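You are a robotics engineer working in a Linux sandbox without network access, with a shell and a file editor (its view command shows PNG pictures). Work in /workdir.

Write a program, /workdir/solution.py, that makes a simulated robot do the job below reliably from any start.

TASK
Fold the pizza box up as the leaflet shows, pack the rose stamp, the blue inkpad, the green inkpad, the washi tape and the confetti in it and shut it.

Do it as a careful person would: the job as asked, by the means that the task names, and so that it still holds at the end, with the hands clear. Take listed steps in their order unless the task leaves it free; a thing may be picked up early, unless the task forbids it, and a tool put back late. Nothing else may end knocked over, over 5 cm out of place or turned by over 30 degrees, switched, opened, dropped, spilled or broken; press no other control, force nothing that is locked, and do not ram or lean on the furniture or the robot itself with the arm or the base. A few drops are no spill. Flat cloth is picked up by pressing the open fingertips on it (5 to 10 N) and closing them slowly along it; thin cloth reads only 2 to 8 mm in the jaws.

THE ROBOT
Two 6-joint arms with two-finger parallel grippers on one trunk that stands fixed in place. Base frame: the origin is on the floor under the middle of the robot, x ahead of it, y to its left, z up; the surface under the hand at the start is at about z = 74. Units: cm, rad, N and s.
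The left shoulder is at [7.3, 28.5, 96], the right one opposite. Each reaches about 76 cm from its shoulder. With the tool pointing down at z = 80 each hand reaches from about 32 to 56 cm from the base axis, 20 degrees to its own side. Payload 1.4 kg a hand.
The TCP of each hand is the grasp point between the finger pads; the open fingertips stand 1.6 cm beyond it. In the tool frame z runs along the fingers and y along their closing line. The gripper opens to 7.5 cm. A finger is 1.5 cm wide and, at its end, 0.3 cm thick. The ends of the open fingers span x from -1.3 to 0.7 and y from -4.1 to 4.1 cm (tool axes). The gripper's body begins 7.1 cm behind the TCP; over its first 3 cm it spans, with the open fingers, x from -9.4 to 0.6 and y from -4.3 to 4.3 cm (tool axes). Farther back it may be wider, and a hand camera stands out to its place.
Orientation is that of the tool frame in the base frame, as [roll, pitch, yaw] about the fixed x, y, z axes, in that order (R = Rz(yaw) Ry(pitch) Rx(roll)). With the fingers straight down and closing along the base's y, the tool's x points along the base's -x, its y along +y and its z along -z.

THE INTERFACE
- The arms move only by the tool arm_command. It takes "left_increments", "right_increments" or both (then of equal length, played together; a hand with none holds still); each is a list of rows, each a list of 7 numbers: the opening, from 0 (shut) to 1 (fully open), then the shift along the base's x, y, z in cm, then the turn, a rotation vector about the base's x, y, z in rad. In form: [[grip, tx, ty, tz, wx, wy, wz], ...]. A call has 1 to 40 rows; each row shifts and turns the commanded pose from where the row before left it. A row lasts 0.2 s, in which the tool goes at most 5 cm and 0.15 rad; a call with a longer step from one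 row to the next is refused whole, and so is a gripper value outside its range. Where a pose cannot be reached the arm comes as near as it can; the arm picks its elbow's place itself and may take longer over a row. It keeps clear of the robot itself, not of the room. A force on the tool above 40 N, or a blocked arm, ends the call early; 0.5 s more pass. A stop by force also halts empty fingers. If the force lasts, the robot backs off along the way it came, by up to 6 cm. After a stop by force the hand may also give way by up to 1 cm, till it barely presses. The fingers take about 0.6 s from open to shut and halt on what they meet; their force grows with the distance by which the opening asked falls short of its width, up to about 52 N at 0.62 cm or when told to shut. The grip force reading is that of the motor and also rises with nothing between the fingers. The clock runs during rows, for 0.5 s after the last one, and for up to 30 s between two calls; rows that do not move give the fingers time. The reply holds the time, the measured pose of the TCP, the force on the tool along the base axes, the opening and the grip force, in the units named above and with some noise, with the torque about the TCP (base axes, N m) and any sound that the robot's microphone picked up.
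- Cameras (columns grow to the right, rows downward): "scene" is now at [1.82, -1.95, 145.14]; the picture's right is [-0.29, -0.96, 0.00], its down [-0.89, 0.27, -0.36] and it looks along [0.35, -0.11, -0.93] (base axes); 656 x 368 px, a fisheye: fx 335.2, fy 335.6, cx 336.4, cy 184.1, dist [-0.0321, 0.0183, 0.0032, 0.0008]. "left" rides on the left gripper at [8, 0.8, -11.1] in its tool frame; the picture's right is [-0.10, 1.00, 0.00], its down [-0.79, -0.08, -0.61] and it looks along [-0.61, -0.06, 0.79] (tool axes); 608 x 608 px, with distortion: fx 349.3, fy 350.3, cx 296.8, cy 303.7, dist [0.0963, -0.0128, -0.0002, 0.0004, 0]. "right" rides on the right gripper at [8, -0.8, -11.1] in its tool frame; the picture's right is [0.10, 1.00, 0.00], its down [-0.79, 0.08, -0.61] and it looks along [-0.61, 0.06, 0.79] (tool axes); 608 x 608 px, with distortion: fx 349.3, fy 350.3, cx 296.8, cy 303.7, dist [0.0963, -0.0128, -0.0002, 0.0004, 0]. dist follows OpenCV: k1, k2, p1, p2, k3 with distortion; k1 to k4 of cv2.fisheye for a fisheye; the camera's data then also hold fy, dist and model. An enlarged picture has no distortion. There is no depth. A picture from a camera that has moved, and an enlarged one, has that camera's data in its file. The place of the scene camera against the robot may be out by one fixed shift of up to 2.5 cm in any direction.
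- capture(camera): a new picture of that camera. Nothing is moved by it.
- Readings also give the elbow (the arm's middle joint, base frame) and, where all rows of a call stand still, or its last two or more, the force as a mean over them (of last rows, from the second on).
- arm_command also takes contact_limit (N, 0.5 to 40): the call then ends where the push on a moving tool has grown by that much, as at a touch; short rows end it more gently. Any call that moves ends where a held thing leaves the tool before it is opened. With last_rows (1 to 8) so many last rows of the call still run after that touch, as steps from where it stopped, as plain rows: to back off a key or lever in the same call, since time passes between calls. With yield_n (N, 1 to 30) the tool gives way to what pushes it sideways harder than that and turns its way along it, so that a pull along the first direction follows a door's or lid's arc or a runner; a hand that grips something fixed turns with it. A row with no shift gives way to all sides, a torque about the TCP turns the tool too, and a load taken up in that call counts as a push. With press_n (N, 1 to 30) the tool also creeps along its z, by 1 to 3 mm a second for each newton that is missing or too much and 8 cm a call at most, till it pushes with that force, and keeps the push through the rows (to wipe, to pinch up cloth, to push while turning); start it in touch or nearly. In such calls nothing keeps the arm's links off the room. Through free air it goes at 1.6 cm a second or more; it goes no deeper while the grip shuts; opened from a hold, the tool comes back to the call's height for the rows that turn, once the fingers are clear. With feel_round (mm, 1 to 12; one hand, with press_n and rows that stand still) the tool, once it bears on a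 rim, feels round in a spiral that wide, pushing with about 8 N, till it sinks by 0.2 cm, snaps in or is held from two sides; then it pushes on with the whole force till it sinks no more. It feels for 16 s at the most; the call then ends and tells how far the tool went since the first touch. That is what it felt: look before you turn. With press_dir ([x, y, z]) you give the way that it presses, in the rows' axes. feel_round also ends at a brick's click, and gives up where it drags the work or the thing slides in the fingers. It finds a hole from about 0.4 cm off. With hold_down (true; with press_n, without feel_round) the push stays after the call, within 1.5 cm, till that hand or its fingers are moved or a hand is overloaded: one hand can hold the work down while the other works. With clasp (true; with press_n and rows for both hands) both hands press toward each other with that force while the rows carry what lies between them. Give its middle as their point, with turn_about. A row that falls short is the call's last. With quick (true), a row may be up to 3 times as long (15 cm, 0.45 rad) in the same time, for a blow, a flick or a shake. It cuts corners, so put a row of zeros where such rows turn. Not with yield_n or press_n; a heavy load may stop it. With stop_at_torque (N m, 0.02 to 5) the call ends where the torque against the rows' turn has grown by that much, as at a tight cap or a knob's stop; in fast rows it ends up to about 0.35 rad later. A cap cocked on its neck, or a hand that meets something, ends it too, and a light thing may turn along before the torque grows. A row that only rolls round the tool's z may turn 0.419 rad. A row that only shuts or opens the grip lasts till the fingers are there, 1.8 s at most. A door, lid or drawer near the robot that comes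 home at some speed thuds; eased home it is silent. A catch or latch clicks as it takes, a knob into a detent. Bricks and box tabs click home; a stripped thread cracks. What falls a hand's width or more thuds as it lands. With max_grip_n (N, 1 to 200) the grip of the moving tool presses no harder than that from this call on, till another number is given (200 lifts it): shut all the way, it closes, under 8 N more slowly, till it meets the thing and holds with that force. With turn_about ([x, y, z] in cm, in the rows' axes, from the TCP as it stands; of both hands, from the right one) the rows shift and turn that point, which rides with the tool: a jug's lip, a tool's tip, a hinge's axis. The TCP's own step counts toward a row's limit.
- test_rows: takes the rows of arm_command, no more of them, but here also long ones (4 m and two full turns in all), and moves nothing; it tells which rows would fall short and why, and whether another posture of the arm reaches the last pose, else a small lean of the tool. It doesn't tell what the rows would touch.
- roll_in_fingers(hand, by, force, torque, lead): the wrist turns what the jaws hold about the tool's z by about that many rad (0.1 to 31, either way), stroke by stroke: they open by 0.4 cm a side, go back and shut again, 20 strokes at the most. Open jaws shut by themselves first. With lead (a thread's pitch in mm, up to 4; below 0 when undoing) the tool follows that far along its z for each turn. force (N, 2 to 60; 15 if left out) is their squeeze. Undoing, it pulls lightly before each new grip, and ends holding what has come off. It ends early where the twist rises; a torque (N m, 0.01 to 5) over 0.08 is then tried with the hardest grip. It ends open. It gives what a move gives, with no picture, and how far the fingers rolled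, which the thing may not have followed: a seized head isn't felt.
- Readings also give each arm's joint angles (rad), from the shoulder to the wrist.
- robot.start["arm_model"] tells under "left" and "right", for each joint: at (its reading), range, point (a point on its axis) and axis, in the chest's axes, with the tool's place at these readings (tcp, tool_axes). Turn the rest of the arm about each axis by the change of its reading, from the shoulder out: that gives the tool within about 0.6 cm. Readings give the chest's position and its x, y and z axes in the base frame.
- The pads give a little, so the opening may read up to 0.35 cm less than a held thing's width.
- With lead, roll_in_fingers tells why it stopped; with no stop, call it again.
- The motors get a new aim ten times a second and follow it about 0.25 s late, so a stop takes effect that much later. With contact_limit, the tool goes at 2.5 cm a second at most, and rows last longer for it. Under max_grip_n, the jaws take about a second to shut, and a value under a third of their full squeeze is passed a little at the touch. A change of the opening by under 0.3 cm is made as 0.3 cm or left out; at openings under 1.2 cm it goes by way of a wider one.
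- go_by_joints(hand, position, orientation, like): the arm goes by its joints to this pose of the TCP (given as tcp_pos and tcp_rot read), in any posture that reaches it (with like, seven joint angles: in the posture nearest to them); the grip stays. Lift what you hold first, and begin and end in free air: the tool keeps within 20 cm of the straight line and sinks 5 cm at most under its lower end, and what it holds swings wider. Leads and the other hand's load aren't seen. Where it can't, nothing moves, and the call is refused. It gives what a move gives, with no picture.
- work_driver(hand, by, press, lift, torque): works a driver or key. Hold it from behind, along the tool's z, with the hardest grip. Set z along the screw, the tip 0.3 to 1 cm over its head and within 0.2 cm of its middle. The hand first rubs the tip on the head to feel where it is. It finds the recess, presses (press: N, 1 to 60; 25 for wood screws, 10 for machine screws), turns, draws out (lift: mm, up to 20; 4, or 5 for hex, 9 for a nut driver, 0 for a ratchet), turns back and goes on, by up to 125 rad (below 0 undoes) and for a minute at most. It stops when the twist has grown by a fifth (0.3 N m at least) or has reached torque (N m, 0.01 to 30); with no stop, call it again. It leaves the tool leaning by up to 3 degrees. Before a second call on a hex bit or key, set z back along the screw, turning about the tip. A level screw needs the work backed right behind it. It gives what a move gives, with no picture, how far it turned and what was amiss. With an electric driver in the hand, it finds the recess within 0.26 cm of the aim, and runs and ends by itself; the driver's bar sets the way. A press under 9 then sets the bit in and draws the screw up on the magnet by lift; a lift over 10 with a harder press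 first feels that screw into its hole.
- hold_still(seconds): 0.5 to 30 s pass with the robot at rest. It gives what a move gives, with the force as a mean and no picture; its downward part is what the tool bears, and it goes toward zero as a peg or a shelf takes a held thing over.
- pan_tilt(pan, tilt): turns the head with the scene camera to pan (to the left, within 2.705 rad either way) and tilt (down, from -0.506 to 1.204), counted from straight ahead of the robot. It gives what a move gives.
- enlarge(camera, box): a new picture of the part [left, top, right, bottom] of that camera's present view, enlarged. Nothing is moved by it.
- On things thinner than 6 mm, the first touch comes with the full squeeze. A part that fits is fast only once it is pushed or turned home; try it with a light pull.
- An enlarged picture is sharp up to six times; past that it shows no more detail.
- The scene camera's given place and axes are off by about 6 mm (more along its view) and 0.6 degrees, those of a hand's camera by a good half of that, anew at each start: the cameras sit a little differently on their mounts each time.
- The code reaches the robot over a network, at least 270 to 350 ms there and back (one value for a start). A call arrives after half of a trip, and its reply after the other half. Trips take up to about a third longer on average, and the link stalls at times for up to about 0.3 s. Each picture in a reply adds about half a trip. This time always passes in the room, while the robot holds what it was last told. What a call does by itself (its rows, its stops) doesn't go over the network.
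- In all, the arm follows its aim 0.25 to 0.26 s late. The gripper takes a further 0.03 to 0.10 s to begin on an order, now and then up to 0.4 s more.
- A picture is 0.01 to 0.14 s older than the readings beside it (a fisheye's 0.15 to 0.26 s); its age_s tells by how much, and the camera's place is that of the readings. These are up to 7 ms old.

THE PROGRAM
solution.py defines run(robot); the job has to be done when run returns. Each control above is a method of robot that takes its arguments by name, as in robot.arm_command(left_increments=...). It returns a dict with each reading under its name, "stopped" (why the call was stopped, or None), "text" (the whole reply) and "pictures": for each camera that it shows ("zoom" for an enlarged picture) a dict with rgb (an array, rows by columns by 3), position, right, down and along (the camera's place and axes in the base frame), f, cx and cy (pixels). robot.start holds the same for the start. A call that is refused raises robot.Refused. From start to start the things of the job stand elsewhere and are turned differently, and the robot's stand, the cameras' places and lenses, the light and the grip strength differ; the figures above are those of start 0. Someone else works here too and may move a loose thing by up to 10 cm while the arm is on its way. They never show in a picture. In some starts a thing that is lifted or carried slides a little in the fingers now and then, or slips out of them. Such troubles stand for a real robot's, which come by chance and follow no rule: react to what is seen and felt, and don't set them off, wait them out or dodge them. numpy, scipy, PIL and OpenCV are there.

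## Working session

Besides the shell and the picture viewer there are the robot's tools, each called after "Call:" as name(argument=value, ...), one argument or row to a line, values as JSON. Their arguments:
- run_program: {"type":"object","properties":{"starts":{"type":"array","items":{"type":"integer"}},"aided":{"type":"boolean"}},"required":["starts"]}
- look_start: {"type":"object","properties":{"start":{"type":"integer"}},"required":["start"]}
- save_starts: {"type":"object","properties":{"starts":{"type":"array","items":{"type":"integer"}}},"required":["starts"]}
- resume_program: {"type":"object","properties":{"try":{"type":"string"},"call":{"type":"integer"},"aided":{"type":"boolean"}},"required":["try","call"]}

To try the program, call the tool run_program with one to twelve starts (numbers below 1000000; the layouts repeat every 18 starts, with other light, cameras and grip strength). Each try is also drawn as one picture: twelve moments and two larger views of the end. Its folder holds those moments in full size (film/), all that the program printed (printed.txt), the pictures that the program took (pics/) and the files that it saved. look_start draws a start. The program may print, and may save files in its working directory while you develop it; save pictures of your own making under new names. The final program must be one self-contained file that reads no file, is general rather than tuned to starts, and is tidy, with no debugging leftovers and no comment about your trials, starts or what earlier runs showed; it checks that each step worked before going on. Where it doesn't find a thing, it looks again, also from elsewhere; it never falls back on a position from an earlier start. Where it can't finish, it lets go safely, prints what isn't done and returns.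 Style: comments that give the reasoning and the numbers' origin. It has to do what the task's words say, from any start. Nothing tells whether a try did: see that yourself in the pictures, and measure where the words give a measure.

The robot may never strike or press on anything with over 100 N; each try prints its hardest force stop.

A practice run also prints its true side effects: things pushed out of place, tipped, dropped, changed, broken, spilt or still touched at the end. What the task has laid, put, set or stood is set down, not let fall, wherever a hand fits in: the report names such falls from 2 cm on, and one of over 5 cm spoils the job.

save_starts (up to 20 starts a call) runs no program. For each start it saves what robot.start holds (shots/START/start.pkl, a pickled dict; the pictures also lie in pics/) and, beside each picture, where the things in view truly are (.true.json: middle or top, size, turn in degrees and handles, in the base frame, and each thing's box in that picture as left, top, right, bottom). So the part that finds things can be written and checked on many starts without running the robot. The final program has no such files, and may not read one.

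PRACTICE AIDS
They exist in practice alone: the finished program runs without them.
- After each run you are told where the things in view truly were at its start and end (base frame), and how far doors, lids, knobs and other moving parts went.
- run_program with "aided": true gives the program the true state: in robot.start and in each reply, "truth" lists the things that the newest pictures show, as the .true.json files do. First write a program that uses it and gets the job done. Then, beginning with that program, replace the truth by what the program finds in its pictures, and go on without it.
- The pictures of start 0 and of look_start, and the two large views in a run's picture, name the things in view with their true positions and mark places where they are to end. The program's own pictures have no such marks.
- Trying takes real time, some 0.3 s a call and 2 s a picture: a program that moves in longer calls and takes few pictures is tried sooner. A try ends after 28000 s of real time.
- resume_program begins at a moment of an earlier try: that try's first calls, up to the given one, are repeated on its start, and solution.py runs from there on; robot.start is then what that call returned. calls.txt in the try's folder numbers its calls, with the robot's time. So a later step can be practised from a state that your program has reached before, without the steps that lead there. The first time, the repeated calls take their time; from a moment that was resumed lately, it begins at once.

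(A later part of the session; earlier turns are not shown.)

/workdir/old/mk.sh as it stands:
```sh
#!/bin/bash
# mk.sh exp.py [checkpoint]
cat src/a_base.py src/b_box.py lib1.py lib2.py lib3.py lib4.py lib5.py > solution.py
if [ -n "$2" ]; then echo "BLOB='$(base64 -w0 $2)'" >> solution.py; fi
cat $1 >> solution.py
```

```bash
cd /workdir && ls && wc -l src/*.py && cat mk.sh && cat src/a_base.py src/b_box.py
```

```text
dev0.py
devlib.py
lib.py
mk.sh
mont.py
old
pics
runs
shots
solution.py
src
start0
t1.py
t2.py
t3.py
t4.py
w
x1.py
  178 src/a_base.py
  121 src/b_box.py
  253 src/c_vision.py
  198 src/d_belief.py
  210 src/e_arms.py
  104 src/f_eyes.py
   71 src/g_section.py
  220 src/h_crease.py
  219 src/i_tray.py
  116 src/j_lid.py
 1690 total
#!/bin/bash
# mk.sh [dev files...]
cat src/*.py > solution.py
if [ -n "$1" ]; then cat devlib.py "$@" >> solution.py; fi
import math
from collections import namedtuple
from functools import lru_cache

import cv2
import numpy as np
from scipy import ndimage
from scipy.spatial import ConvexHull, cKDTree
from scipy.spatial.transform import Rotation

UP = np.array([0.0, 0.0, 1.0])
HANDS = ("left", "right")
TABLE = 74.0
TRAY_FLOOR, TRAY_RIM = 0.4, 1.2  # heights over the table
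OPEN = 7.5  # the jaws' full opening
TIP = 1.6  # from the TCP to the fingers' ends


class Trouble(Exception):
    """A step did not go as planned; the caller backs off, looks and tries again."""


class Lost(Trouble):
    """The box is not where it was believed to be."""


class GiveUp(Exception):
    """A step has used up its tries."""


# ---------------------------------------------------------------- geometry

def unit(v):
    v = np.asarray(v, float)
    return v / np.maximum(np.linalg.norm(v, axis=-1, keepdims=True), 1e-12)


def cross(a, b):
    return np.array([a[1] * b[2] - a[2] * b[1], a[2] * b[0] - a[0] * b[2], a[0] * b[1] - a[1] * b[0]])


def dots(a, b):
    return (a * b).sum(-1)


def sin(degrees):
    return math.sin(math.radians(degrees))


def cos(degrees):
    return math.cos(math.radians(degrees))


def turn(vector):
    """Rotation matrix of a rotation vector."""
    return cv2.Rodrigues(np.asarray(vector, float))[0]


def turn_of(matrix):
    """Rotation vector of a rotation matrix."""
    return Rotation.from_matrix(matrix).as_rotvec()


def angle_about(axis, a, b):
    """The angle (rad) about an axis that takes direction a to direction b."""
    return math.atan2(axis @ cross(a, b), a @ b - (axis @ a) * (axis @ b))


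def axes(z, x):
    """Tool axes with the fingers along z and the camera side as near to x as can be."""
    z = unit(z)
    x = unit(np.asarray(x, float) - z * np.dot(x, z))
    return np.column_stack([x, cross(z, x), z])


def corners(xs, ys, zs):
    return np.array([(x, y, z) for x in xs for y in ys for z in zs], float)


def hand_parts(gap):
    """Convex parts of a hand in tool axes, from the fingers' ends: two fingers, housing, wrist, camera.

    The sizes are those of the robot's description; the fingers' taper (2.6 cm thick and 7.5 cm
    deep at their root, straight on the camera's side) is as the hand cameras show it."""
    parts = [np.vstack([corners((-0.7, 0.5), (s * gap / 2, s * (gap / 2 + 0.3)), (0,)),
                        corners((-6.8, 0.7), (s * gap / 2, s * (gap / 2 + 2.6)), (-7.9,))]) for s in (-1, 1)]
    half = max(4.6, gap / 2 + 2.6)
    return parts + [corners((-9.4, 1.0), (-half, half), (-7.9, -12.0)), corners((-8.0, -0.5), (-3.5, 3.5), (-12.0, -23.0)),
                    corners((1.0, 10.5), (-2.2, 2.2), (-11.5, -15.5))]


@lru_cache(maxsize=None)
def hand_faces(gap):
    return [ConvexHull(part).equations for part in hand_parts(gap)]


def clearance(tip, R, gap, points):
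    """About how far a hand is from the nearest of these points; negative if one is inside it."""
    local = (points - tip) @ R
    return min((local @ faces[:, :3].T + faces[:, 3]).max(1).min() for faces in hand_faces(round(gap * 2) / 2))


def hand_points(tip, R, gap):
    """Points on a hand's parts: their corners and the thirds between them."""
    return tip + np.vstack([((2 * part[:, None] + part) / 3).reshape(-1, 3) for part in hand_parts(gap)]) @ R.T


class Chain:
    """Kinematics of one arm, from robot.start["arm_model"], for the point between the fingers' ends."""

    # Link masses (kg) of a light arm of this size; they only shape the sag that Belief learns.
    MASS = np.array([0.15, 1.24, 0.85, 0.46, 0.35, 0.55])

    def __init__(self, start, hand):
        model = start["arm_model"][hand]
        used = [i for i, (low, high) in enumerate(model["range"]) if high > low]
        chest, chest_axes = np.array(start["chest position"], float), np.array(start["chest axes"], float)
        self.at = np.array(model["at"])[used]
        self.low, self.high = np.array(model["range"])[used].T
        self.points = np.array(model["point"])[used] @ chest_axes + chest
        self.dirs = unit(np.array(model["axis"])[used] @ chest_axes)
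        u, _, vt = np.linalg.svd((np.array(model["tool_axes"]) @ chest_axes).T)
        self.tool = u @ vt
        self.tip = np.array(model["tcp"]) @ chest_axes + chest + TIP * self.tool[:, 2]
        p, a = self.points, self.dirs
        self.wrist = p[5] + a[5] * ((p[4] - p[5]) @ a[5])  # where the last two axes meet
        self.upper, self.fore = p[2] - p[1], p[3] - p[2]
        self.bend = angle_about(a[2], self.upper, self.fore)
        self.handed = np.sign(a[4] @ cross(a[3], a[5]))
        self.low[2] = self.at[2] - self.bend + 0.15  # short of the stretched elbow, which is singular

    def forward(self, q):
        """The tip, the tool axes, and each joint's point and axis at the joint angles q."""
        R, t = np.eye(3), np.zeros(3)
        points, dirs = np.empty((6, 3)), np.empty((6, 3))
        for i in range(6):
            points[i], dirs[i] = R @ self.points[i] + t, R @ self.dirs[i]
            step = turn(dirs[i] * (q[i] - self.at[i]))
            R, t = step @ R, step @ (t - points[i]) + points[i]
        return R @ self.tip + t, R @ self.tool, points, dirs

    def inverse(self, tip, R):
        """Joint angles (elbow up) for a pose; they lie beyond the ranges where it can't be reached.

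        The wrist lies in the plane of the three pitch joints, which fixes the first joint; the
        tool's axis then fixes the wrist's joints, and the law of cosines the elbow."""
        p, a = self.points, self.dirs
        change = R @ self.tool.T
        wrist = tip + change @ (self.wrist - self.tip)
        swing = angle_about(a[0], self.wrist - p[0], wrist - p[0])
        back = turn(-swing * a[0])
        wrist, change = p[0] + back @ (wrist - p[0]), back @ change
        roll_axis = change @ a[5]
        pitch = angle_about(a[3], a[4], self.handed * cross(a[3], roll_axis))
        pitched = turn(pitch * a[3])
        yaw = angle_about(a[4], a[5], pitched.T @ roll_axis)
        x = self.tool[:, 0]
        roll = angle_about(a[5], x, turn(-yaw * a[4]) @ pitched.T @ change @ x)
        span = wrist + pitched @ (p[3] - self.wrist) - p[1]
        upper, fore = self.upper @ self.upper, self.fore @ self.fore
        cosine = (span @ span - upper - fore) / (2 * math.sqrt(upper * fore))
        elbow = (math.acos(max(cosine, -1)) if cosine < 1 else 1 - cosine) - self.bend
        shoulder = angle_about(a[1], self.upper + turn(elbow * a[2]) @ self.fore, span)
        q = self.at + [swing, shoulder, elbow, pitch - shoulder - elbow, yaw, roll]
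        middle = (self.low + self.high) / 2
        return middle + (q - middle + math.pi) % (2 * math.pi) - math.pi

    def room(self, q):
        """How far (rad) the nearest joint is from the end of its range; negative beyond it."""
        return float(np.minimum(q - self.low, self.high - q).min())

    def weight(self, q):
        """The torque (N m) of the arm's own weight on each joint."""
        _, R, p, a = self.forward(q)
        middles = np.vstack([p[0], (p[1:5] + p[2:6]) / 2, p[5] + 3 * R[:, 2]])
        return np.array([a[i] @ cross(self.MASS[i:] @ (middles[i:] - p[i]), -0.0981 * UP) for i in range(6)])


# ---------------------------------------------------------------- the blank

# The blank, in its own frame: u across (right side at +u), v from the front wall toward the lid,
# origin under the middle of the bottom. Each panel: parent, a point on its crease, the crease's
# axis (a positive angle folds it up and in) and its outline as it lies flat.
CARD = 0.16


def _both(half):
    return half + [(-u, v) for u, v in reversed(half)]


def _panels():
    panels = {
        "bottom": (None, None, None, _both([(8.13, -7.06), (8.13, 7.06)])),
        "front": ("bottom", (0, -7.06), (-1, 0), _both([(8.2, -12.3), (8.2, -7.06)])),
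        "top": ("front", (0, -12.23), (-1, 0), _both([(7.9, -12.81), (7.9, -12.23)])),
        "inner": ("top", (0, -12.81), (-1, 0), _both(
            [(2.7, -17.9), (2.95, -18.17), (6.05, -18.17), (6.3, -17.9), (7.6, -17.9), (7.88, -12.81)])),
        "back": ("bottom", (0, 7.06), (1, 0), _both([(8.15, 7.06), (8.15, 12.3)])),
        "lid": ("back", (0, 12.2), (1, 0), _both([(7.78, 12.2), (7.78, 25.5)])),
        "flap": ("lid", (0, 25.4), (1, 0), _both([(7.3, 25.4), (6.1, 29.95)])),
    }
    for s, name in ((-1, "L"), (1, "R")):
        def mirrored(points):
            return [(s * u, v) for u, v in points][::s]
        panels["side" + name] = ("bottom", (s * 8.13, 0), (0, -s), mirrored(
            [(8.13, -6.88), (13.3, -6.88), (13.3, 6.88), (8.13, 6.88)]))
        ear = [(8.4, 6.78), (13.15, 6.78), (13.15, 10.75), (12.15, 12.75), (8.4, 12.75)]
        panels["earB" + name] = ("side" + name, (0, 6.78), (1, 0), mirrored(ear))
        panels["earF" + name] = ("side" + name, (0, -6.78), (-1, 0), mirrored([(u, -v) for u, v in ear[::-1]]))
        panels["wing" + name] = ("lid", (s * 7.66, 0), (0, -s), mirrored(
            [(7.66, 12.85), (8.55, 13.0), (9.45, 13.55), (10.35, 14.5), (11.25, 15.85), (12.15, 17.6),
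             (12.15, 23.3), (7.66, 25.0)]))
    return panels


PANELS = _panels()
NAMES = list(PANELS)
INDEX = {name: k for k, name in enumerate(NAMES)}
OUTLINES = [np.array(PANELS[name][3], np.float32) for name in NAMES]


def _carried():
    """CARRIED[k, j]: panel k turns with the crease of panel j."""
    carried = np.zeros((len(NAMES), len(NAMES)))
    for k, name in enumerate(NAMES[1:], 1):
        carried[k] = carried[INDEX[PANELS[name][0]]]
        carried[k, k] = 1
    return carried


def _sides(outline):
    """Each side of an anticlockwise outline: its start, its run and its outward direction."""
    run = np.roll(outline, -1, 0) - outline
    return outline, run, unit(run[:, ::-1] * (1, -1))


def _rim(step=0.5):
    """Points along all outlines: panel, place, outward direction, and whether the edge is a cut one."""
    rim = []
    for k, name in enumerate(NAMES):
        kin = [OUTLINES[INDEX[n]] for n in NAMES if PANELS[n][0] == name or n == PANELS[name][0]]
        for start, run, out in zip(*_sides(OUTLINES[k])):
            count = int(np.linalg.norm(run) / step)
            for point in start + run * (np.arange(count)[:, None] + 0.5) / max(count, 1):
                cut = all(cv2.pointPolygonTest(o, tuple(point + 0.1 * out), False) < 0 for o in kin)
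                rim.append((k, [*point, CARD / 2], [*out, 0.0], cut))
    return [np.array(column) for column in zip(*rim)]


CARRIED = _carried()
HULLS = [_sides(cv2.convexHull(outline)[:, 0]) for outline in OUTLINES]
RIM_PANEL, RIM_POINT, RIM_OUT, RIM_CUT = _rim()
PIVOTS = np.array([[*(PANELS[name][1] or (0, 0)), CARD / 2] for name in NAMES])
CREASES = np.array([[*(PANELS[name][2] or (0, 0)), 0.0] for name in NAMES])


class Shape:
    """The blank at a place (x, y, yaw in rad) with its creases at given angles (degrees, as NAMES).

    R[k] and t[k] take the flat points of panel k to the base frame."""

    def __init__(self, place, angles):
        self.R, self.t = np.empty((len(NAMES), 3, 3)), np.empty((len(NAMES), 3))
        self.R[0], self.t[0] = turn(place[2] * UP), (place[0], place[1], TABLE)
        for k, name in enumerate(NAMES[1:], 1):
            parent = INDEX[PANELS[name][0]]
            fold = turn(math.radians(angles[k]) * CREASES[k])
            self.R[k] = self.R[parent] @ fold
            self.t[k] = self.R[parent] @ (PIVOTS[k] - fold @ PIVOTS[k]) + self.t[parent]

    def outline(self, k):
        return np.c_[OUTLINES[k], np.full(len(OUTLINES[k]), CARD / 2)] @ self.R[k].T + self.t[k]

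    def rim(self):
        """The rim's points, with their outward directions and their panels' normals."""
        R = self.R[RIM_PANEL]
        return (np.einsum("nij,nj->ni", R, RIM_POINT) + self.t[RIM_PANEL],
                np.einsum("nij,nj->ni", R, RIM_OUT), R[:, :, 2])

    def points(self):
        """Points all over the card: the rim, and the rim drawn in toward each panel's middle."""
        rim = self.rim()[0]
        middles = np.array([self.outline(k).mean(0) for k in range(len(NAMES))])[RIM_PANEL]
        return np.vstack([rim[::2], ((rim + middles) / 2)[::4]])

    def hits(self, eye, points):
        """For each line of sight and panel, how far behind the point it meets that panel (inf: nowhere)."""
        rays = points - eye
        length = np.linalg.norm(rays, axis=1)
        behind = np.full((len(points), len(NAMES)), np.inf)
        for k, (start, _, out) in enumerate(HULLS):
            origin, local = (eye - self.t[k]) @ self.R[k], rays @ self.R[k]
            share = (CARD / 2 - origin[2]) / np.where(np.abs(local[:, 2]) < 1e-6, 1e-6, local[:, 2])
            spot = origin[:2] + share[:, None] * local[:, :2]
            inside = (share > 0) & (spot @ out.T <= dots(start, out)).all(1)
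            behind[inside, k] = ((share - 1) * length)[inside]
        return behind
```

```bash
cd /workdir && cat src/c_vision.py src/d_belief.py
```

```text
# ---------------------------------------------------------------- pictures

class View:
    """A picture with its camera; R's columns are the picture's right, down and along."""

    def __init__(self, picture):
        self.rgb = picture["rgb"]
        self.p = np.array(picture["position"], float)
        u, _, vt = np.linalg.svd(np.column_stack([picture[k] for k in ("right", "down", "along")]))
        self.R = u @ vt
        self.f = np.array([picture["f"], picture.get("fy", picture["f"])], float)
        self.c = np.array([picture["cx"], picture["cy"]], float)
        self.model, self.dist = picture.get("model"), picture.get("dist")
        self.size = np.array(self.rgb.shape[1::-1])
        self.hidden = np.zeros(self.rgb.shape[:2], np.uint8)  # where the robot is in the way

    def project(self, points):
        X, Y, Z = np.moveaxis((np.asarray(points, float) - self.p) @ self.R, -1, 0)
        if self.model == "fisheye":
            r = np.maximum(np.hypot(X, Y), 1e-9)
            t = np.arctan2(r, Z)
            k = self.dist
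            scale = t * (1 + k[0] * t**2 + k[1] * t**4 + k[2] * t**6 + k[3] * t**8) / r
            x, y = X * scale, Y * scale
        else:
            Z = np.maximum(Z, 0.3)
            x, y = X / Z, Y / Z
            if self.model == "radial":
                k1, k2, p1, p2, k3 = self.dist
                r2 = np.minimum(x * x + y * y, 2.0)  # the polynomial holds only within the picture
                s = 1 + k1 * r2 + k2 * r2**2 + k3 * r2**3
                x, y = (x * s + 2 * p1 * x * y + p2 * (r2 + 2 * x * x),
                        y * s + p1 * (r2 + 2 * y * y) + 2 * p2 * x * y)
        return np.stack([x, y], -1) * self.f + self.c

    def hide(self, points, margin):
        """Mark the convex part with these corners, and a margin in pixels, as hidden."""
        points = points[(points - self.p) @ self.R[:, 2] > 1.5]
        if len(points) > 2:
            hull = cv2.convexHull(np.clip(self.project(points), -3000, 3000).astype(np.int32))
            cv2.fillPoly(self.hidden, [hull], 1)
            cv2.polylines(self.hidden, [hull], True, 1, 2 * margin)

    def shows(self, pixels):
        """Which of these pixels lie in the picture, and clear of the robot."""
        inside = ((pixels > 4) & (pixels < self.size - 5)).all(-1)
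        x, y = np.moveaxis(np.clip(pixels, 0, self.size - 1).astype(int), -1, 0)
        return inside & (self.hidden[y, x] == 0)


def redness(rgb):
    """0.45 to 0.65 on the card in light or shade, under 0.15 on its cut edges and on all else nearby."""
    return (rgb[..., 0] - rgb[..., 1]) / (rgb[..., 0] + rgb[..., 1] + 12)


class Edges:
    """The steps in a picture that have red card on their redder side, filed by place and direction."""

    TURNED = 45.0  # a step turned by one rad is as unlike as one that lies this many pixels away
    KIND = 10.0  # and so much for card against card in place of card against something else

    def __init__(self, view):
        rgb = cv2.GaussianBlur(view.rgb.astype(np.float32), (0, 0), 1.1)
        excess = rgb[..., 0] - rgb[..., 1]
        level = (cv2.dilate(excess, np.ones((7, 7))).clip(0) + 40) / 150  # steps in the shade count as much
        gx, gy = (cv2.Sobel(excess, cv2.CV_32F, *order) / level for order in ((1, 0), (0, 1)))
        y, x = np.nonzero(cv2.Canny(gx.astype(np.int16), gy.astype(np.int16), 20, 36, L2gradient=True))
        down = -unit(np.c_[gx[y, x], gy[y, x]])
        place = np.c_[x, y].astype(float)
        red = redness(rgb)
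        inner, outer = (ndimage.map_coordinates(red, (place + s * down).T[::-1], order=1, mode="nearest")
                        for s in (-2.5, 2.5))
        keep = (inner > 0.27) & view.shows(place)
        self.place, self.down = place[keep], down[keep]
        contrast = np.clip(1.3 * (1 - outer[keep] / inner[keep]), 0, 1)
        self.tree = cKDTree(np.c_[self.place, self.TURNED * self.down, self.KIND * contrast])

    def match(self, pixels, normals, contrast):
        """For each expected step, the offset to the likest one seen and how unlike it is otherwise."""
        if len(self.place) == 0 or len(pixels) == 0:
            return np.zeros(len(pixels)), np.full(len(pixels), 1e3)
        far, k = self.tree.query(np.c_[pixels, self.TURNED * normals, self.KIND * contrast])
        either = np.flatnonzero(contrast == 0)  # between two faces of card either one may be the brighter
        far2, k2 = self.tree.query(np.c_[pixels, -self.TURNED * normals, contrast][either])
        better = far2 < far[either]
        far[either[better]], k[either[better]] = far2[better], k2[better]
        offset = dots(self.place[k] - pixels, normals)
        return offset, np.sqrt(np.maximum(far**2 - offset**2, 0))


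def expected_edges(shape, view):
    """The steps that a shape should show: panel, point, direction across (away from the red), contrast.

    A face's outline shows against the room, against its own pale cut edge, or by a change of
    shade against another panel. A cut edge's far border shows where card lies behind it."""
    point, out, normal = shape.rim()
    ray = unit(point - view.p)
    facing = -dots(normal, ray)
    strip = RIM_CUT & (-dots(out, ray) > 0.3)
    near = np.sign(facing)[:, None] * normal
    across = unit(np.cross(np.cross(normal, out), ray))
    across *= np.sign(dots(across, np.where(strip[:, None], -near, out)))[:, None]
    seen = view.shows(view.project(point)) & (ray @ view.R[:, 2] > 0.3)
    first, second = np.flatnonzero(seen & (strip | (np.abs(facing) > 0.12))), np.flatnonzero(seen & strip)
    both, sign = np.r_[first, second], np.r_[np.ones(len(first)), -np.ones(len(second))][:, None]
    point, across = point[both] + sign * near[both] * CARD / 2, sign * across[both]
    panel, strip, rows = RIM_PANEL[both], strip[both], np.arange(len(both))

    inner, outer = shape.hits(view.p, point - 0.2 * across), shape.hits(view.p, point + 0.25 * across)
    outer[rows, panel] = np.inf
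    inner_gap, outer_gap = inner.min(1), outer.min(1)
    red_inside = np.isfinite(inner_gap) & ((inner.argmin(1) == panel) | (strip & (inner_gap > -0.3)))
    other = shape.R[outer.argmin(1), :, 2]
    shaded = (outer_gap > -0.8) & ((np.abs(dots(other, normal[both])) < 0.8) | (outer_gap > 1.5))
    bare = np.isinf(outer_gap)
    keep = red_inside & (bare | np.where(strip, outer_gap > 0.6, shaded))
    contrast = np.where(bare, 1.0, np.where(strip, 0.7, 0.0))
    along = np.cross(normal, out)[both]
    return panel[keep], point[keep], across[keep], along[keep], contrast[keep]


Match = namedtuple("Match", "offset unlike weight slopes panel")


def match_shape(shape, view, edges):
    """Lay a shape over a picture. For each expected step: the offset to the one seen and its
    unlikeness (cm), a weight, and how the step moves with a shift and a turn (rad) of the whole
    and with each crease (degrees)."""
    panel, point, across, along, contrast = expected_edges(shape, view)
    pixels = view.project(point)
    spread = np.stack([(view.project(point + 0.01 * e) - pixels) * 100 for e in np.eye(3)], -1)
    run, step = np.einsum("nij,nj->ni", spread, along), np.einsum("nij,nj->ni", spread, across)
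    normals = unit(run[:, ::-1] * (1, -1))
    normals *= np.sign(dots(normals, step))[:, None]
    scale = np.maximum(dots(normals, step), 1e-3)  # pixels a cm
    offset, unlike = edges.match(pixels, normals, contrast)
    slope = np.einsum("ni,nij->nj", normals, spread) / scale[:, None]
    pivots = np.einsum("kij,kj->ki", shape.R, PIVOTS) + shape.t
    creases = np.einsum("kij,kj->ki", shape.R, CREASES)
    moment = np.cross(point, slope)
    by_crease = (moment @ creases.T + slope @ np.cross(pivots, creases).T) * CARRIED[panel] * math.pi / 180
    weight = np.minimum(np.linalg.norm(run, axis=1) / scale, 1) * np.where(contrast > 0, 1, 0.4)
    slopes = np.c_[slope, np.cross(point - shape.t[0], slope), by_crease]
    return Match(offset / scale, np.maximum(unlike - 9, 0) / scale, weight, slopes, panel)


def finger_end(view, guess):
    """The pixel of a finger's end near a guess, or None unless it stands dark against a light ground."""
    x, y = np.round(guess).astype(int) - (30, 30)
    light = cv2.GaussianBlur(view.rgb[y:y + 75, x:x + 61].max(2).astype(np.float32), (0, 0), 0.7)
    light = cv2.resize(light, None, fx=4, fy=4, interpolation=cv2.INTER_LINEAR)
    finger, ground = np.percentile(light[-60:], 20), np.percentile(light[:120], 15)
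    if ground < finger + 35:
        return None
    labels, _ = ndimage.label(light < (finger + ground) / 2)
    dark = labels == np.bincount(labels[-1], minlength=2)[1:].argmax() + 1
    top = dark.any(1).argmax()
    if top == 0 or not 20 < dark[top + 16].sum() < 56:  # 4 pixels down it is about 9 wide
        return None
    return np.array([x + np.nonzero(dark[top:top + 16])[1].mean() / 4, y + top / 4]) - 0.375


CELL = 0.4  # cm a pixel of the map of the table
MAP_X, MAP_Y = np.arange(8, 84, CELL), np.arange(-60, 80, CELL)


def cells(points):
    """Column and row of the map for places on the table."""
    return (np.asarray(points)[..., 1::-1] - (MAP_Y[0], MAP_X[0])) / CELL


def from_above(view, height=0.0):
    """The picture laid flat on a level at this height over the table, and where it shows anything."""
    pixels = view.project(np.stack(np.broadcast_arrays(MAP_X[:, None], MAP_Y, TABLE + height), -1))
    flat = cv2.remap(view.rgb, pixels.astype(np.float32), None, cv2.INTER_LINEAR)
    return flat.astype(np.float32), view.shows(pixels)


def silhouette(shape, view):
    """The cells of the map that the box covers as this camera sees it."""
    mask = np.zeros((len(MAP_X), len(MAP_Y)), np.uint8)
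    for k in range(len(NAMES)):
        rays = shape.outline(k) - view.p
        cv2.fillPoly(mask, [np.round(cells(view.p + rays * (TABLE - view.p[2]) / rays[:, 2:])).astype(np.int32)], 1)
    return mask


def distance_to(mask):
    return ndimage.distance_transform_edt(mask == 0) * CELL


def search_box(view, angles, yaws):
    """The place where the box's silhouette covers most red and has least of it round it."""
    flat, shown = from_above(view)
    red = np.where(redness(flat) > 0.28, 1, -1).astype(np.float32) * shown
    middle = len(MAP_X) // 2, len(MAP_Y) // 2 - 30  # about where the box is worked on
    best = -np.inf, None
    for yaw in yaws:
        stamp = silhouette(Shape((MAP_X[middle[0]], MAP_Y[middle[1]], yaw), angles), view).astype(np.float32)
        stamp = 2 * stamp - cv2.dilate(stamp, np.ones((9, 9)))
        score = cv2.filter2D(red, -1, stamp, anchor=middle[::-1], borderType=cv2.BORDER_CONSTANT)
        row, column = np.unravel_index(score.argmax(), score.shape)
        best = max(best, (score.max(), (MAP_X[row], MAP_Y[column], yaw)), key=lambda found: found[0])
    return best[1]


class Table:
    """How far the table reaches, and what stands on it besides the box: tray, leaflet and shirts."""

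    def __init__(self, view, shape):
        flat, shown = from_above(view)
        tone = np.log(cv2.GaussianBlur(flat, (0, 0), 1) + 5)
        tone = np.dstack([tone[..., 0] - tone[..., 1], tone[..., 0]])  # how warm, and how bright in red
        from_box = distance_to(silhouette(shape, view))
        box = from_box < 1.0

        # The table's own tone is a smooth function of the place, fitted to the cells that are like it.
        x, y = np.meshgrid(np.linspace(-1, 1, len(MAP_X)), np.linspace(-1, 1, len(MAP_Y)), indexing="ij")
        terms = np.dstack([np.ones_like(x), x, y, x * x, x * y, y * y])
        off = tone - np.median(tone[shown & ~box & (from_box < 6)], 0)
        for _ in range(4):
            like = shown & ~box & (np.abs(off) < (0.035, 0.15)).all(2)
            off = tone - terms @ np.linalg.lstsq(terms[like], tone[like], rcond=None)[0]
        labels, _ = ndimage.label(ndimage.binary_opening(shown & (np.abs(off) < (0.06, 0.45)).all(2) | box, iterations=3))
        bare = np.argwhere(labels == np.bincount(labels[box]).argmax())[:, ::-1].astype(np.int32)
        table = cv2.fillConvexPoly(np.zeros(box.shape, np.uint8), cv2.convexHull(bare), 1) > 0

        # White is about 0.08 warmer than the table and 0.25 brighter; half of that parts the two.
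        things = table & shown & ~box & (np.abs(off[..., 0]) / 0.08 + off[..., 1] / 0.25 > 1)
        things = ndimage.binary_opening(ndimage.binary_fill_holes(things), iterations=2)
        labels, count = ndimage.label(things)
        points = []
        for k in range(1, count + 1):
            part = labels == k
            if part.sum() * CELL**2 < 40:
                things &= ~part
            elif part[-1].any() and np.ptp(MAP_Y[part.any(0)]) > 35:
                # The leaflet, 42 by 30 cm, leans back at 60 degrees from its near edge.
                columns = np.flatnonzero(part.any(0))[::3]
                foot = np.c_[MAP_X[part[:, columns].argmax(0)], MAP_Y[columns], np.full(len(columns), TABLE)]
                points += [foot + up * np.array([cos(60), 0, sin(60)]) for up in np.arange(0, 30, 1.5)]
            else:
                rows, columns = np.nonzero(part[::3, ::3])
                points.append(np.c_[MAP_X[3 * rows], MAP_Y[3 * columns], np.full(len(rows), TABLE + TRAY_RIM)])
        self.points = np.vstack(points + [np.empty((0, 3))])
        self.free = distance_to(things) - distance_to(~things)
        self.inside = distance_to(~table) - distance_to(table)

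    @staticmethod
    def lookup(field, points):
        return ndimage.map_coordinates(field, np.moveaxis(cells(points), -1, 0)[::-1], order=1, mode="nearest")


# ---------------------------------------------------------------- what is where

class Belief:
    """The box's place and angles, and the errors of the arms and cameras, as one Kalman filter.

    The readings are degrees off, and differently so in each posture. But a picture of the box
    tells where the hand is against the box, which is what a fold needs. So each joint gets an
    error of five terms (constant, linear, square, sag, and one that holds only near the posture
    of the last picture), and each picture corrects these along with the box."""

    MIDDLE = np.array([0.0, 0.8, 1.3, 0.8, 1.57, 0.0])  # a usual working posture
    SAG = np.radians([0.03, 0.03, 0.03, 0.6, 0.6, 0.6])  # rad a N m
    LOCAL = np.radians([0.25, 0.2, 0.3, 0.4, 0.4, 0.4])
    PLACE, SCENE = np.arange(3), np.arange(3, 9)
    JOINTS = {"left": np.arange(9, 39).reshape(6, 5), "right": np.arange(45, 75).reshape(6, 5)}
    MOUNT = {"left": np.arange(39, 45), "right": np.arange(75, 81)}

    def __init__(self, chains):
        self.chains = chains
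        self.x = np.zeros(81)
        spread = np.zeros(81)
        spread[self.SCENE] = [1.5] * 3 + [0.012] * 3  # the stated errors of the cameras
        for hand in HANDS:
            spread[self.JOINTS[hand]] = np.c_[np.full(6, 0.04), np.full(6, 0.02), np.full(6, 0.005), self.SAG, self.LOCAL]
            spread[self.MOUNT[hand]] = [0.3] * 3 + [0.007] * 3
            self.x[self.JOINTS[hand][:, 3]] = self.SAG
        self.P = np.diag(spread**2)
        self.last_posture = {hand: self.MIDDLE for hand in HANDS}
        self.angles, self.doubt = np.zeros(len(NAMES)), np.full(len(NAMES), 0.3)

    @property
    def place(self):
        return self.x[self.PLACE]

    def shape(self):
        return Shape(self.place, self.angles)

    def angle(self, name):
        return self.angles[INDEX[name]]

    def expect(self, name, angle, doubt):
        self.angles[INDEX[name]], self.doubt[INDEX[name]] = angle, doubt

    def loosen(self, shift, degrees):
        """The box may have slid and turned by about so much."""
        self.P[self.PLACE, self.PLACE] += np.array([shift, shift, math.radians(degrees)]) ** 2

    def terms(self, hand, q):
        off = q - self.MIDDLE
        near = math.exp(-np.sum((q - self.last_posture[hand]) ** 2 * (4, 4, 2, 0.5, 0.5, 0.1)))
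        return np.c_[np.ones(6), off, off**2, self.chains[hand].weight(q), np.full(6, near)]

    def joint_error(self, hand, q):
        return dots(self.terms(hand, q), self.x[self.JOINTS[hand]])

    def arm(self, hand, q):
        """Chain.forward for where the arm truly is when it reads q."""
        return self.chains[hand].forward(q + self.joint_error(hand, q))

    def put_box(self, place):
        """Forget where the box was; it is now about here."""
        self.x[self.PLACE] = place
        self.P[self.PLACE] = self.P[:, self.PLACE] = 0
        self.loosen(1.5, 4)

    def take_in(self, H, surprise, noise):
        """The Kalman step for a measurement that depends on the state by H."""
        gain = self.P @ H.T @ np.linalg.inv(H @ self.P @ H.T + noise**2 * np.eye(len(H)))
        self.x += gain @ surprise
        self.P -= gain @ H @ self.P

    def arrive(self, hand, q):
        """The arm is in a new posture, so the local part of its error has partly faded."""
        near, local = self.terms(hand, q)[0, 4], self.JOINTS[hand][:, 4]
        self.x[local] *= near
        self.P[local] *= near
        self.P[:, local] *= near
        self.P[local, local] += (1.05 - near**2) * self.LOCAL**2
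        self.last_posture[hand] = q

    def touch(self, hand, q, point, height):
        """This point of a hand is known to lie at this height."""
        _, _, points, dirs = self.arm(hand, q)
        self.arrive(hand, q)
        H = np.zeros((1, len(self.x)))
        H[0, self.JOINTS[hand]] = np.cross(dirs, point - points)[:, 2:] * self.terms(hand, q)
        self.take_in(H, [height - point[2]], 0.08)

    def see_fingers(self, view, hand, posture):
        """Find how a hand's camera truly sits from where the open fingers' ends show. False if they don't."""
        tip, R, _, _ = self.chains[hand].forward(posture.q)
        ends = tip + corners((0.5,), (-posture.gap / 2 - 0.22, posture.gap / 2 + 0.22), (0,)) @ R.T
        mount = self.MOUNT[hand]

        def pixels(error):
            return view.project(view.p + (ends - view.p - R @ error[:3]) @ turn(R @ error[3:]))

        guess = pixels(self.x[mount])
        found = [finger_end(view, pixel) for pixel in guess]
        if any(pixel is None for pixel in found) or np.abs(found - guess).max() > 25:
            return False
        H = np.zeros((4, len(self.x)))
        H[:, mount] = np.column_stack([(pixels(self.x[mount] + 1e-3 * e) - guess).ravel() * 1e3 for e in np.eye(6)])
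        self.take_in(H, (found - guess).ravel(), 1.0)
        return True

    def camera(self, view, camera, postures):
        """Put a view's camera where it is believed to be and mark what the robot hides in it.

        Returns a function that places the camera for any state, and the matrix by which errors
        of the state show as a shift and turn of the box in this picture."""
        middle = np.array([*self.place[:2], TABLE])
        H = np.zeros((6, len(self.x)))
        H[[0, 1, 5], self.PLACE] = 1
        if camera == "scene":
            mount, p0, R0, frame = self.SCENE, view.p, view.R, np.eye(3)

            def put(x):
                view.p, view.R = p0 + x[mount[:3]], turn(x[mount[3:]]) @ R0
        else:
            q, chain, joints, mount = postures[camera].q, self.chains[camera], self.JOINTS[camera], self.MOUNT[camera]
            self.arrive(camera, q)
            terms = self.terms(camera, q)
            tip, frame, points, dirs = chain.forward(q)
            p0, R0 = frame.T @ (view.p - tip), frame.T @ view.R
            H[:, joints] = -np.vstack([np.cross(dirs, middle - points).T, dirs.T])[:, :, None] * terms

            def put(x):
                tip, R, _, _ = chain.forward(q + dots(terms, x[joints]))
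                view.p, view.R = tip + R @ (p0 + x[mount[:3]]), R @ turn(x[mount[3:]]) @ R0
        put(self.x)
        H[:3, mount[:3]] = -frame
        H[:, mount[3:]] = -np.vstack([np.cross(frame.T, middle - view.p).T, frame])

        for hand, posture in postures.items():
            tip, R, points, _ = self.arm(hand, posture.q)
            parts = hand_parts(posture.gap)
            for part in parts[:3] if hand == camera else parts:
                view.hide(tip + part @ R.T, 8)
            if hand != camera:
                ball = corners(*[(-3.2, 3.2)] * 3)
                for a, b in zip(points[1:5], points[2:]):
                    view.hide(np.vstack([a + ball, b + ball]), 4)
        return put, H

    def see(self, view, camera, postures):
        """Fit the box to a picture and take that in. False, with nothing changed, if it doesn't fit."""
        put, H = self.camera(view, camera, postures)
        edges = Edges(view)
        S = H @ self.P @ H.T
        spread = self.P @ H.T @ np.linalg.inv(S)  # the likeliest change of state for a shift and turn
        prior = np.diag(np.r_[np.zeros(6), self.doubt**-2])
        prior[:6, :6] = np.linalg.inv(S)

        def overlay(z):
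            x = self.x + spread @ z[:6]
            put(x)
            return match_shape(Shape(x[self.PLACE], self.angles + z[6:]), view, edges)

        def settle(z, reaches):
            """Gauss-Newton steps in which edges farther off than the reach (cm) count less and less."""
            for reach in reaches:
                m = overlay(z)
                # Neighbouring points share their errors, so each counts as if good to 2 mm only.
                w = m.weight / (1 + (m.offset**2 + m.unlike**2) / reach**2) ** 2 / max(0.2, reach) ** 2
                told = m.slopes.T @ (w[:, None] * m.slopes)
                z = z + np.linalg.solve(told + prior, m.slopes.T @ (w * m.offset) - prior @ z)
            m = overlay(z)
            found = np.exp(-(m.offset**2 + m.unlike**2) / 0.17**2)
            return m.weight @ (found - 0.35) - z @ prior @ z / 2, z, told, m.weight @ found, m.weight.sum()

        def best_of(fits):
            return max(fits, key=lambda fit: fit[0])

        coarse, fine = (1.5, 1.0, 0.7, 0.5, 0.35), (0.3, 0.2, 0.15, 0.12)
        zero = np.zeros(len(prior))
        best = best_of([settle(zero, coarse + fine), settle(zero, (0.5,) + fine)])
        for k in np.argsort(-self.doubt)[:np.sum(self.doubt > 4.5)]:
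            # A crease that may be far from its expected angle is tried at many, 8 degrees apart.
            count = int(2.5 * self.doubt[k] / 8)
            starts = np.tile(best[1], (2 * count + 1, 1))
            starts[:, 6 + k] = 8 * np.arange(-count, count + 1)
            other = best_of([settle(z, (0.5, 0.3)) for z in starts if -6 < self.angles[k] + z[6 + k] < 185])
            best = best_of([best, settle(other[1], fine)])
        _, z, told, found, expected = best
        self.fit = found, expected
        if found < 15 or found < 0.55 * expected:
            put(self.x)
            return False
        after = np.linalg.inv(told + prior)
        self.x += spread @ z[:6]
        self.P -= spread @ (S - after[:6, :6]) @ spread.T
        self.angles = self.angles + z[6:]
        self.doubt = np.sqrt(np.diag(after)[6:])
        put(self.x)
        return True
```

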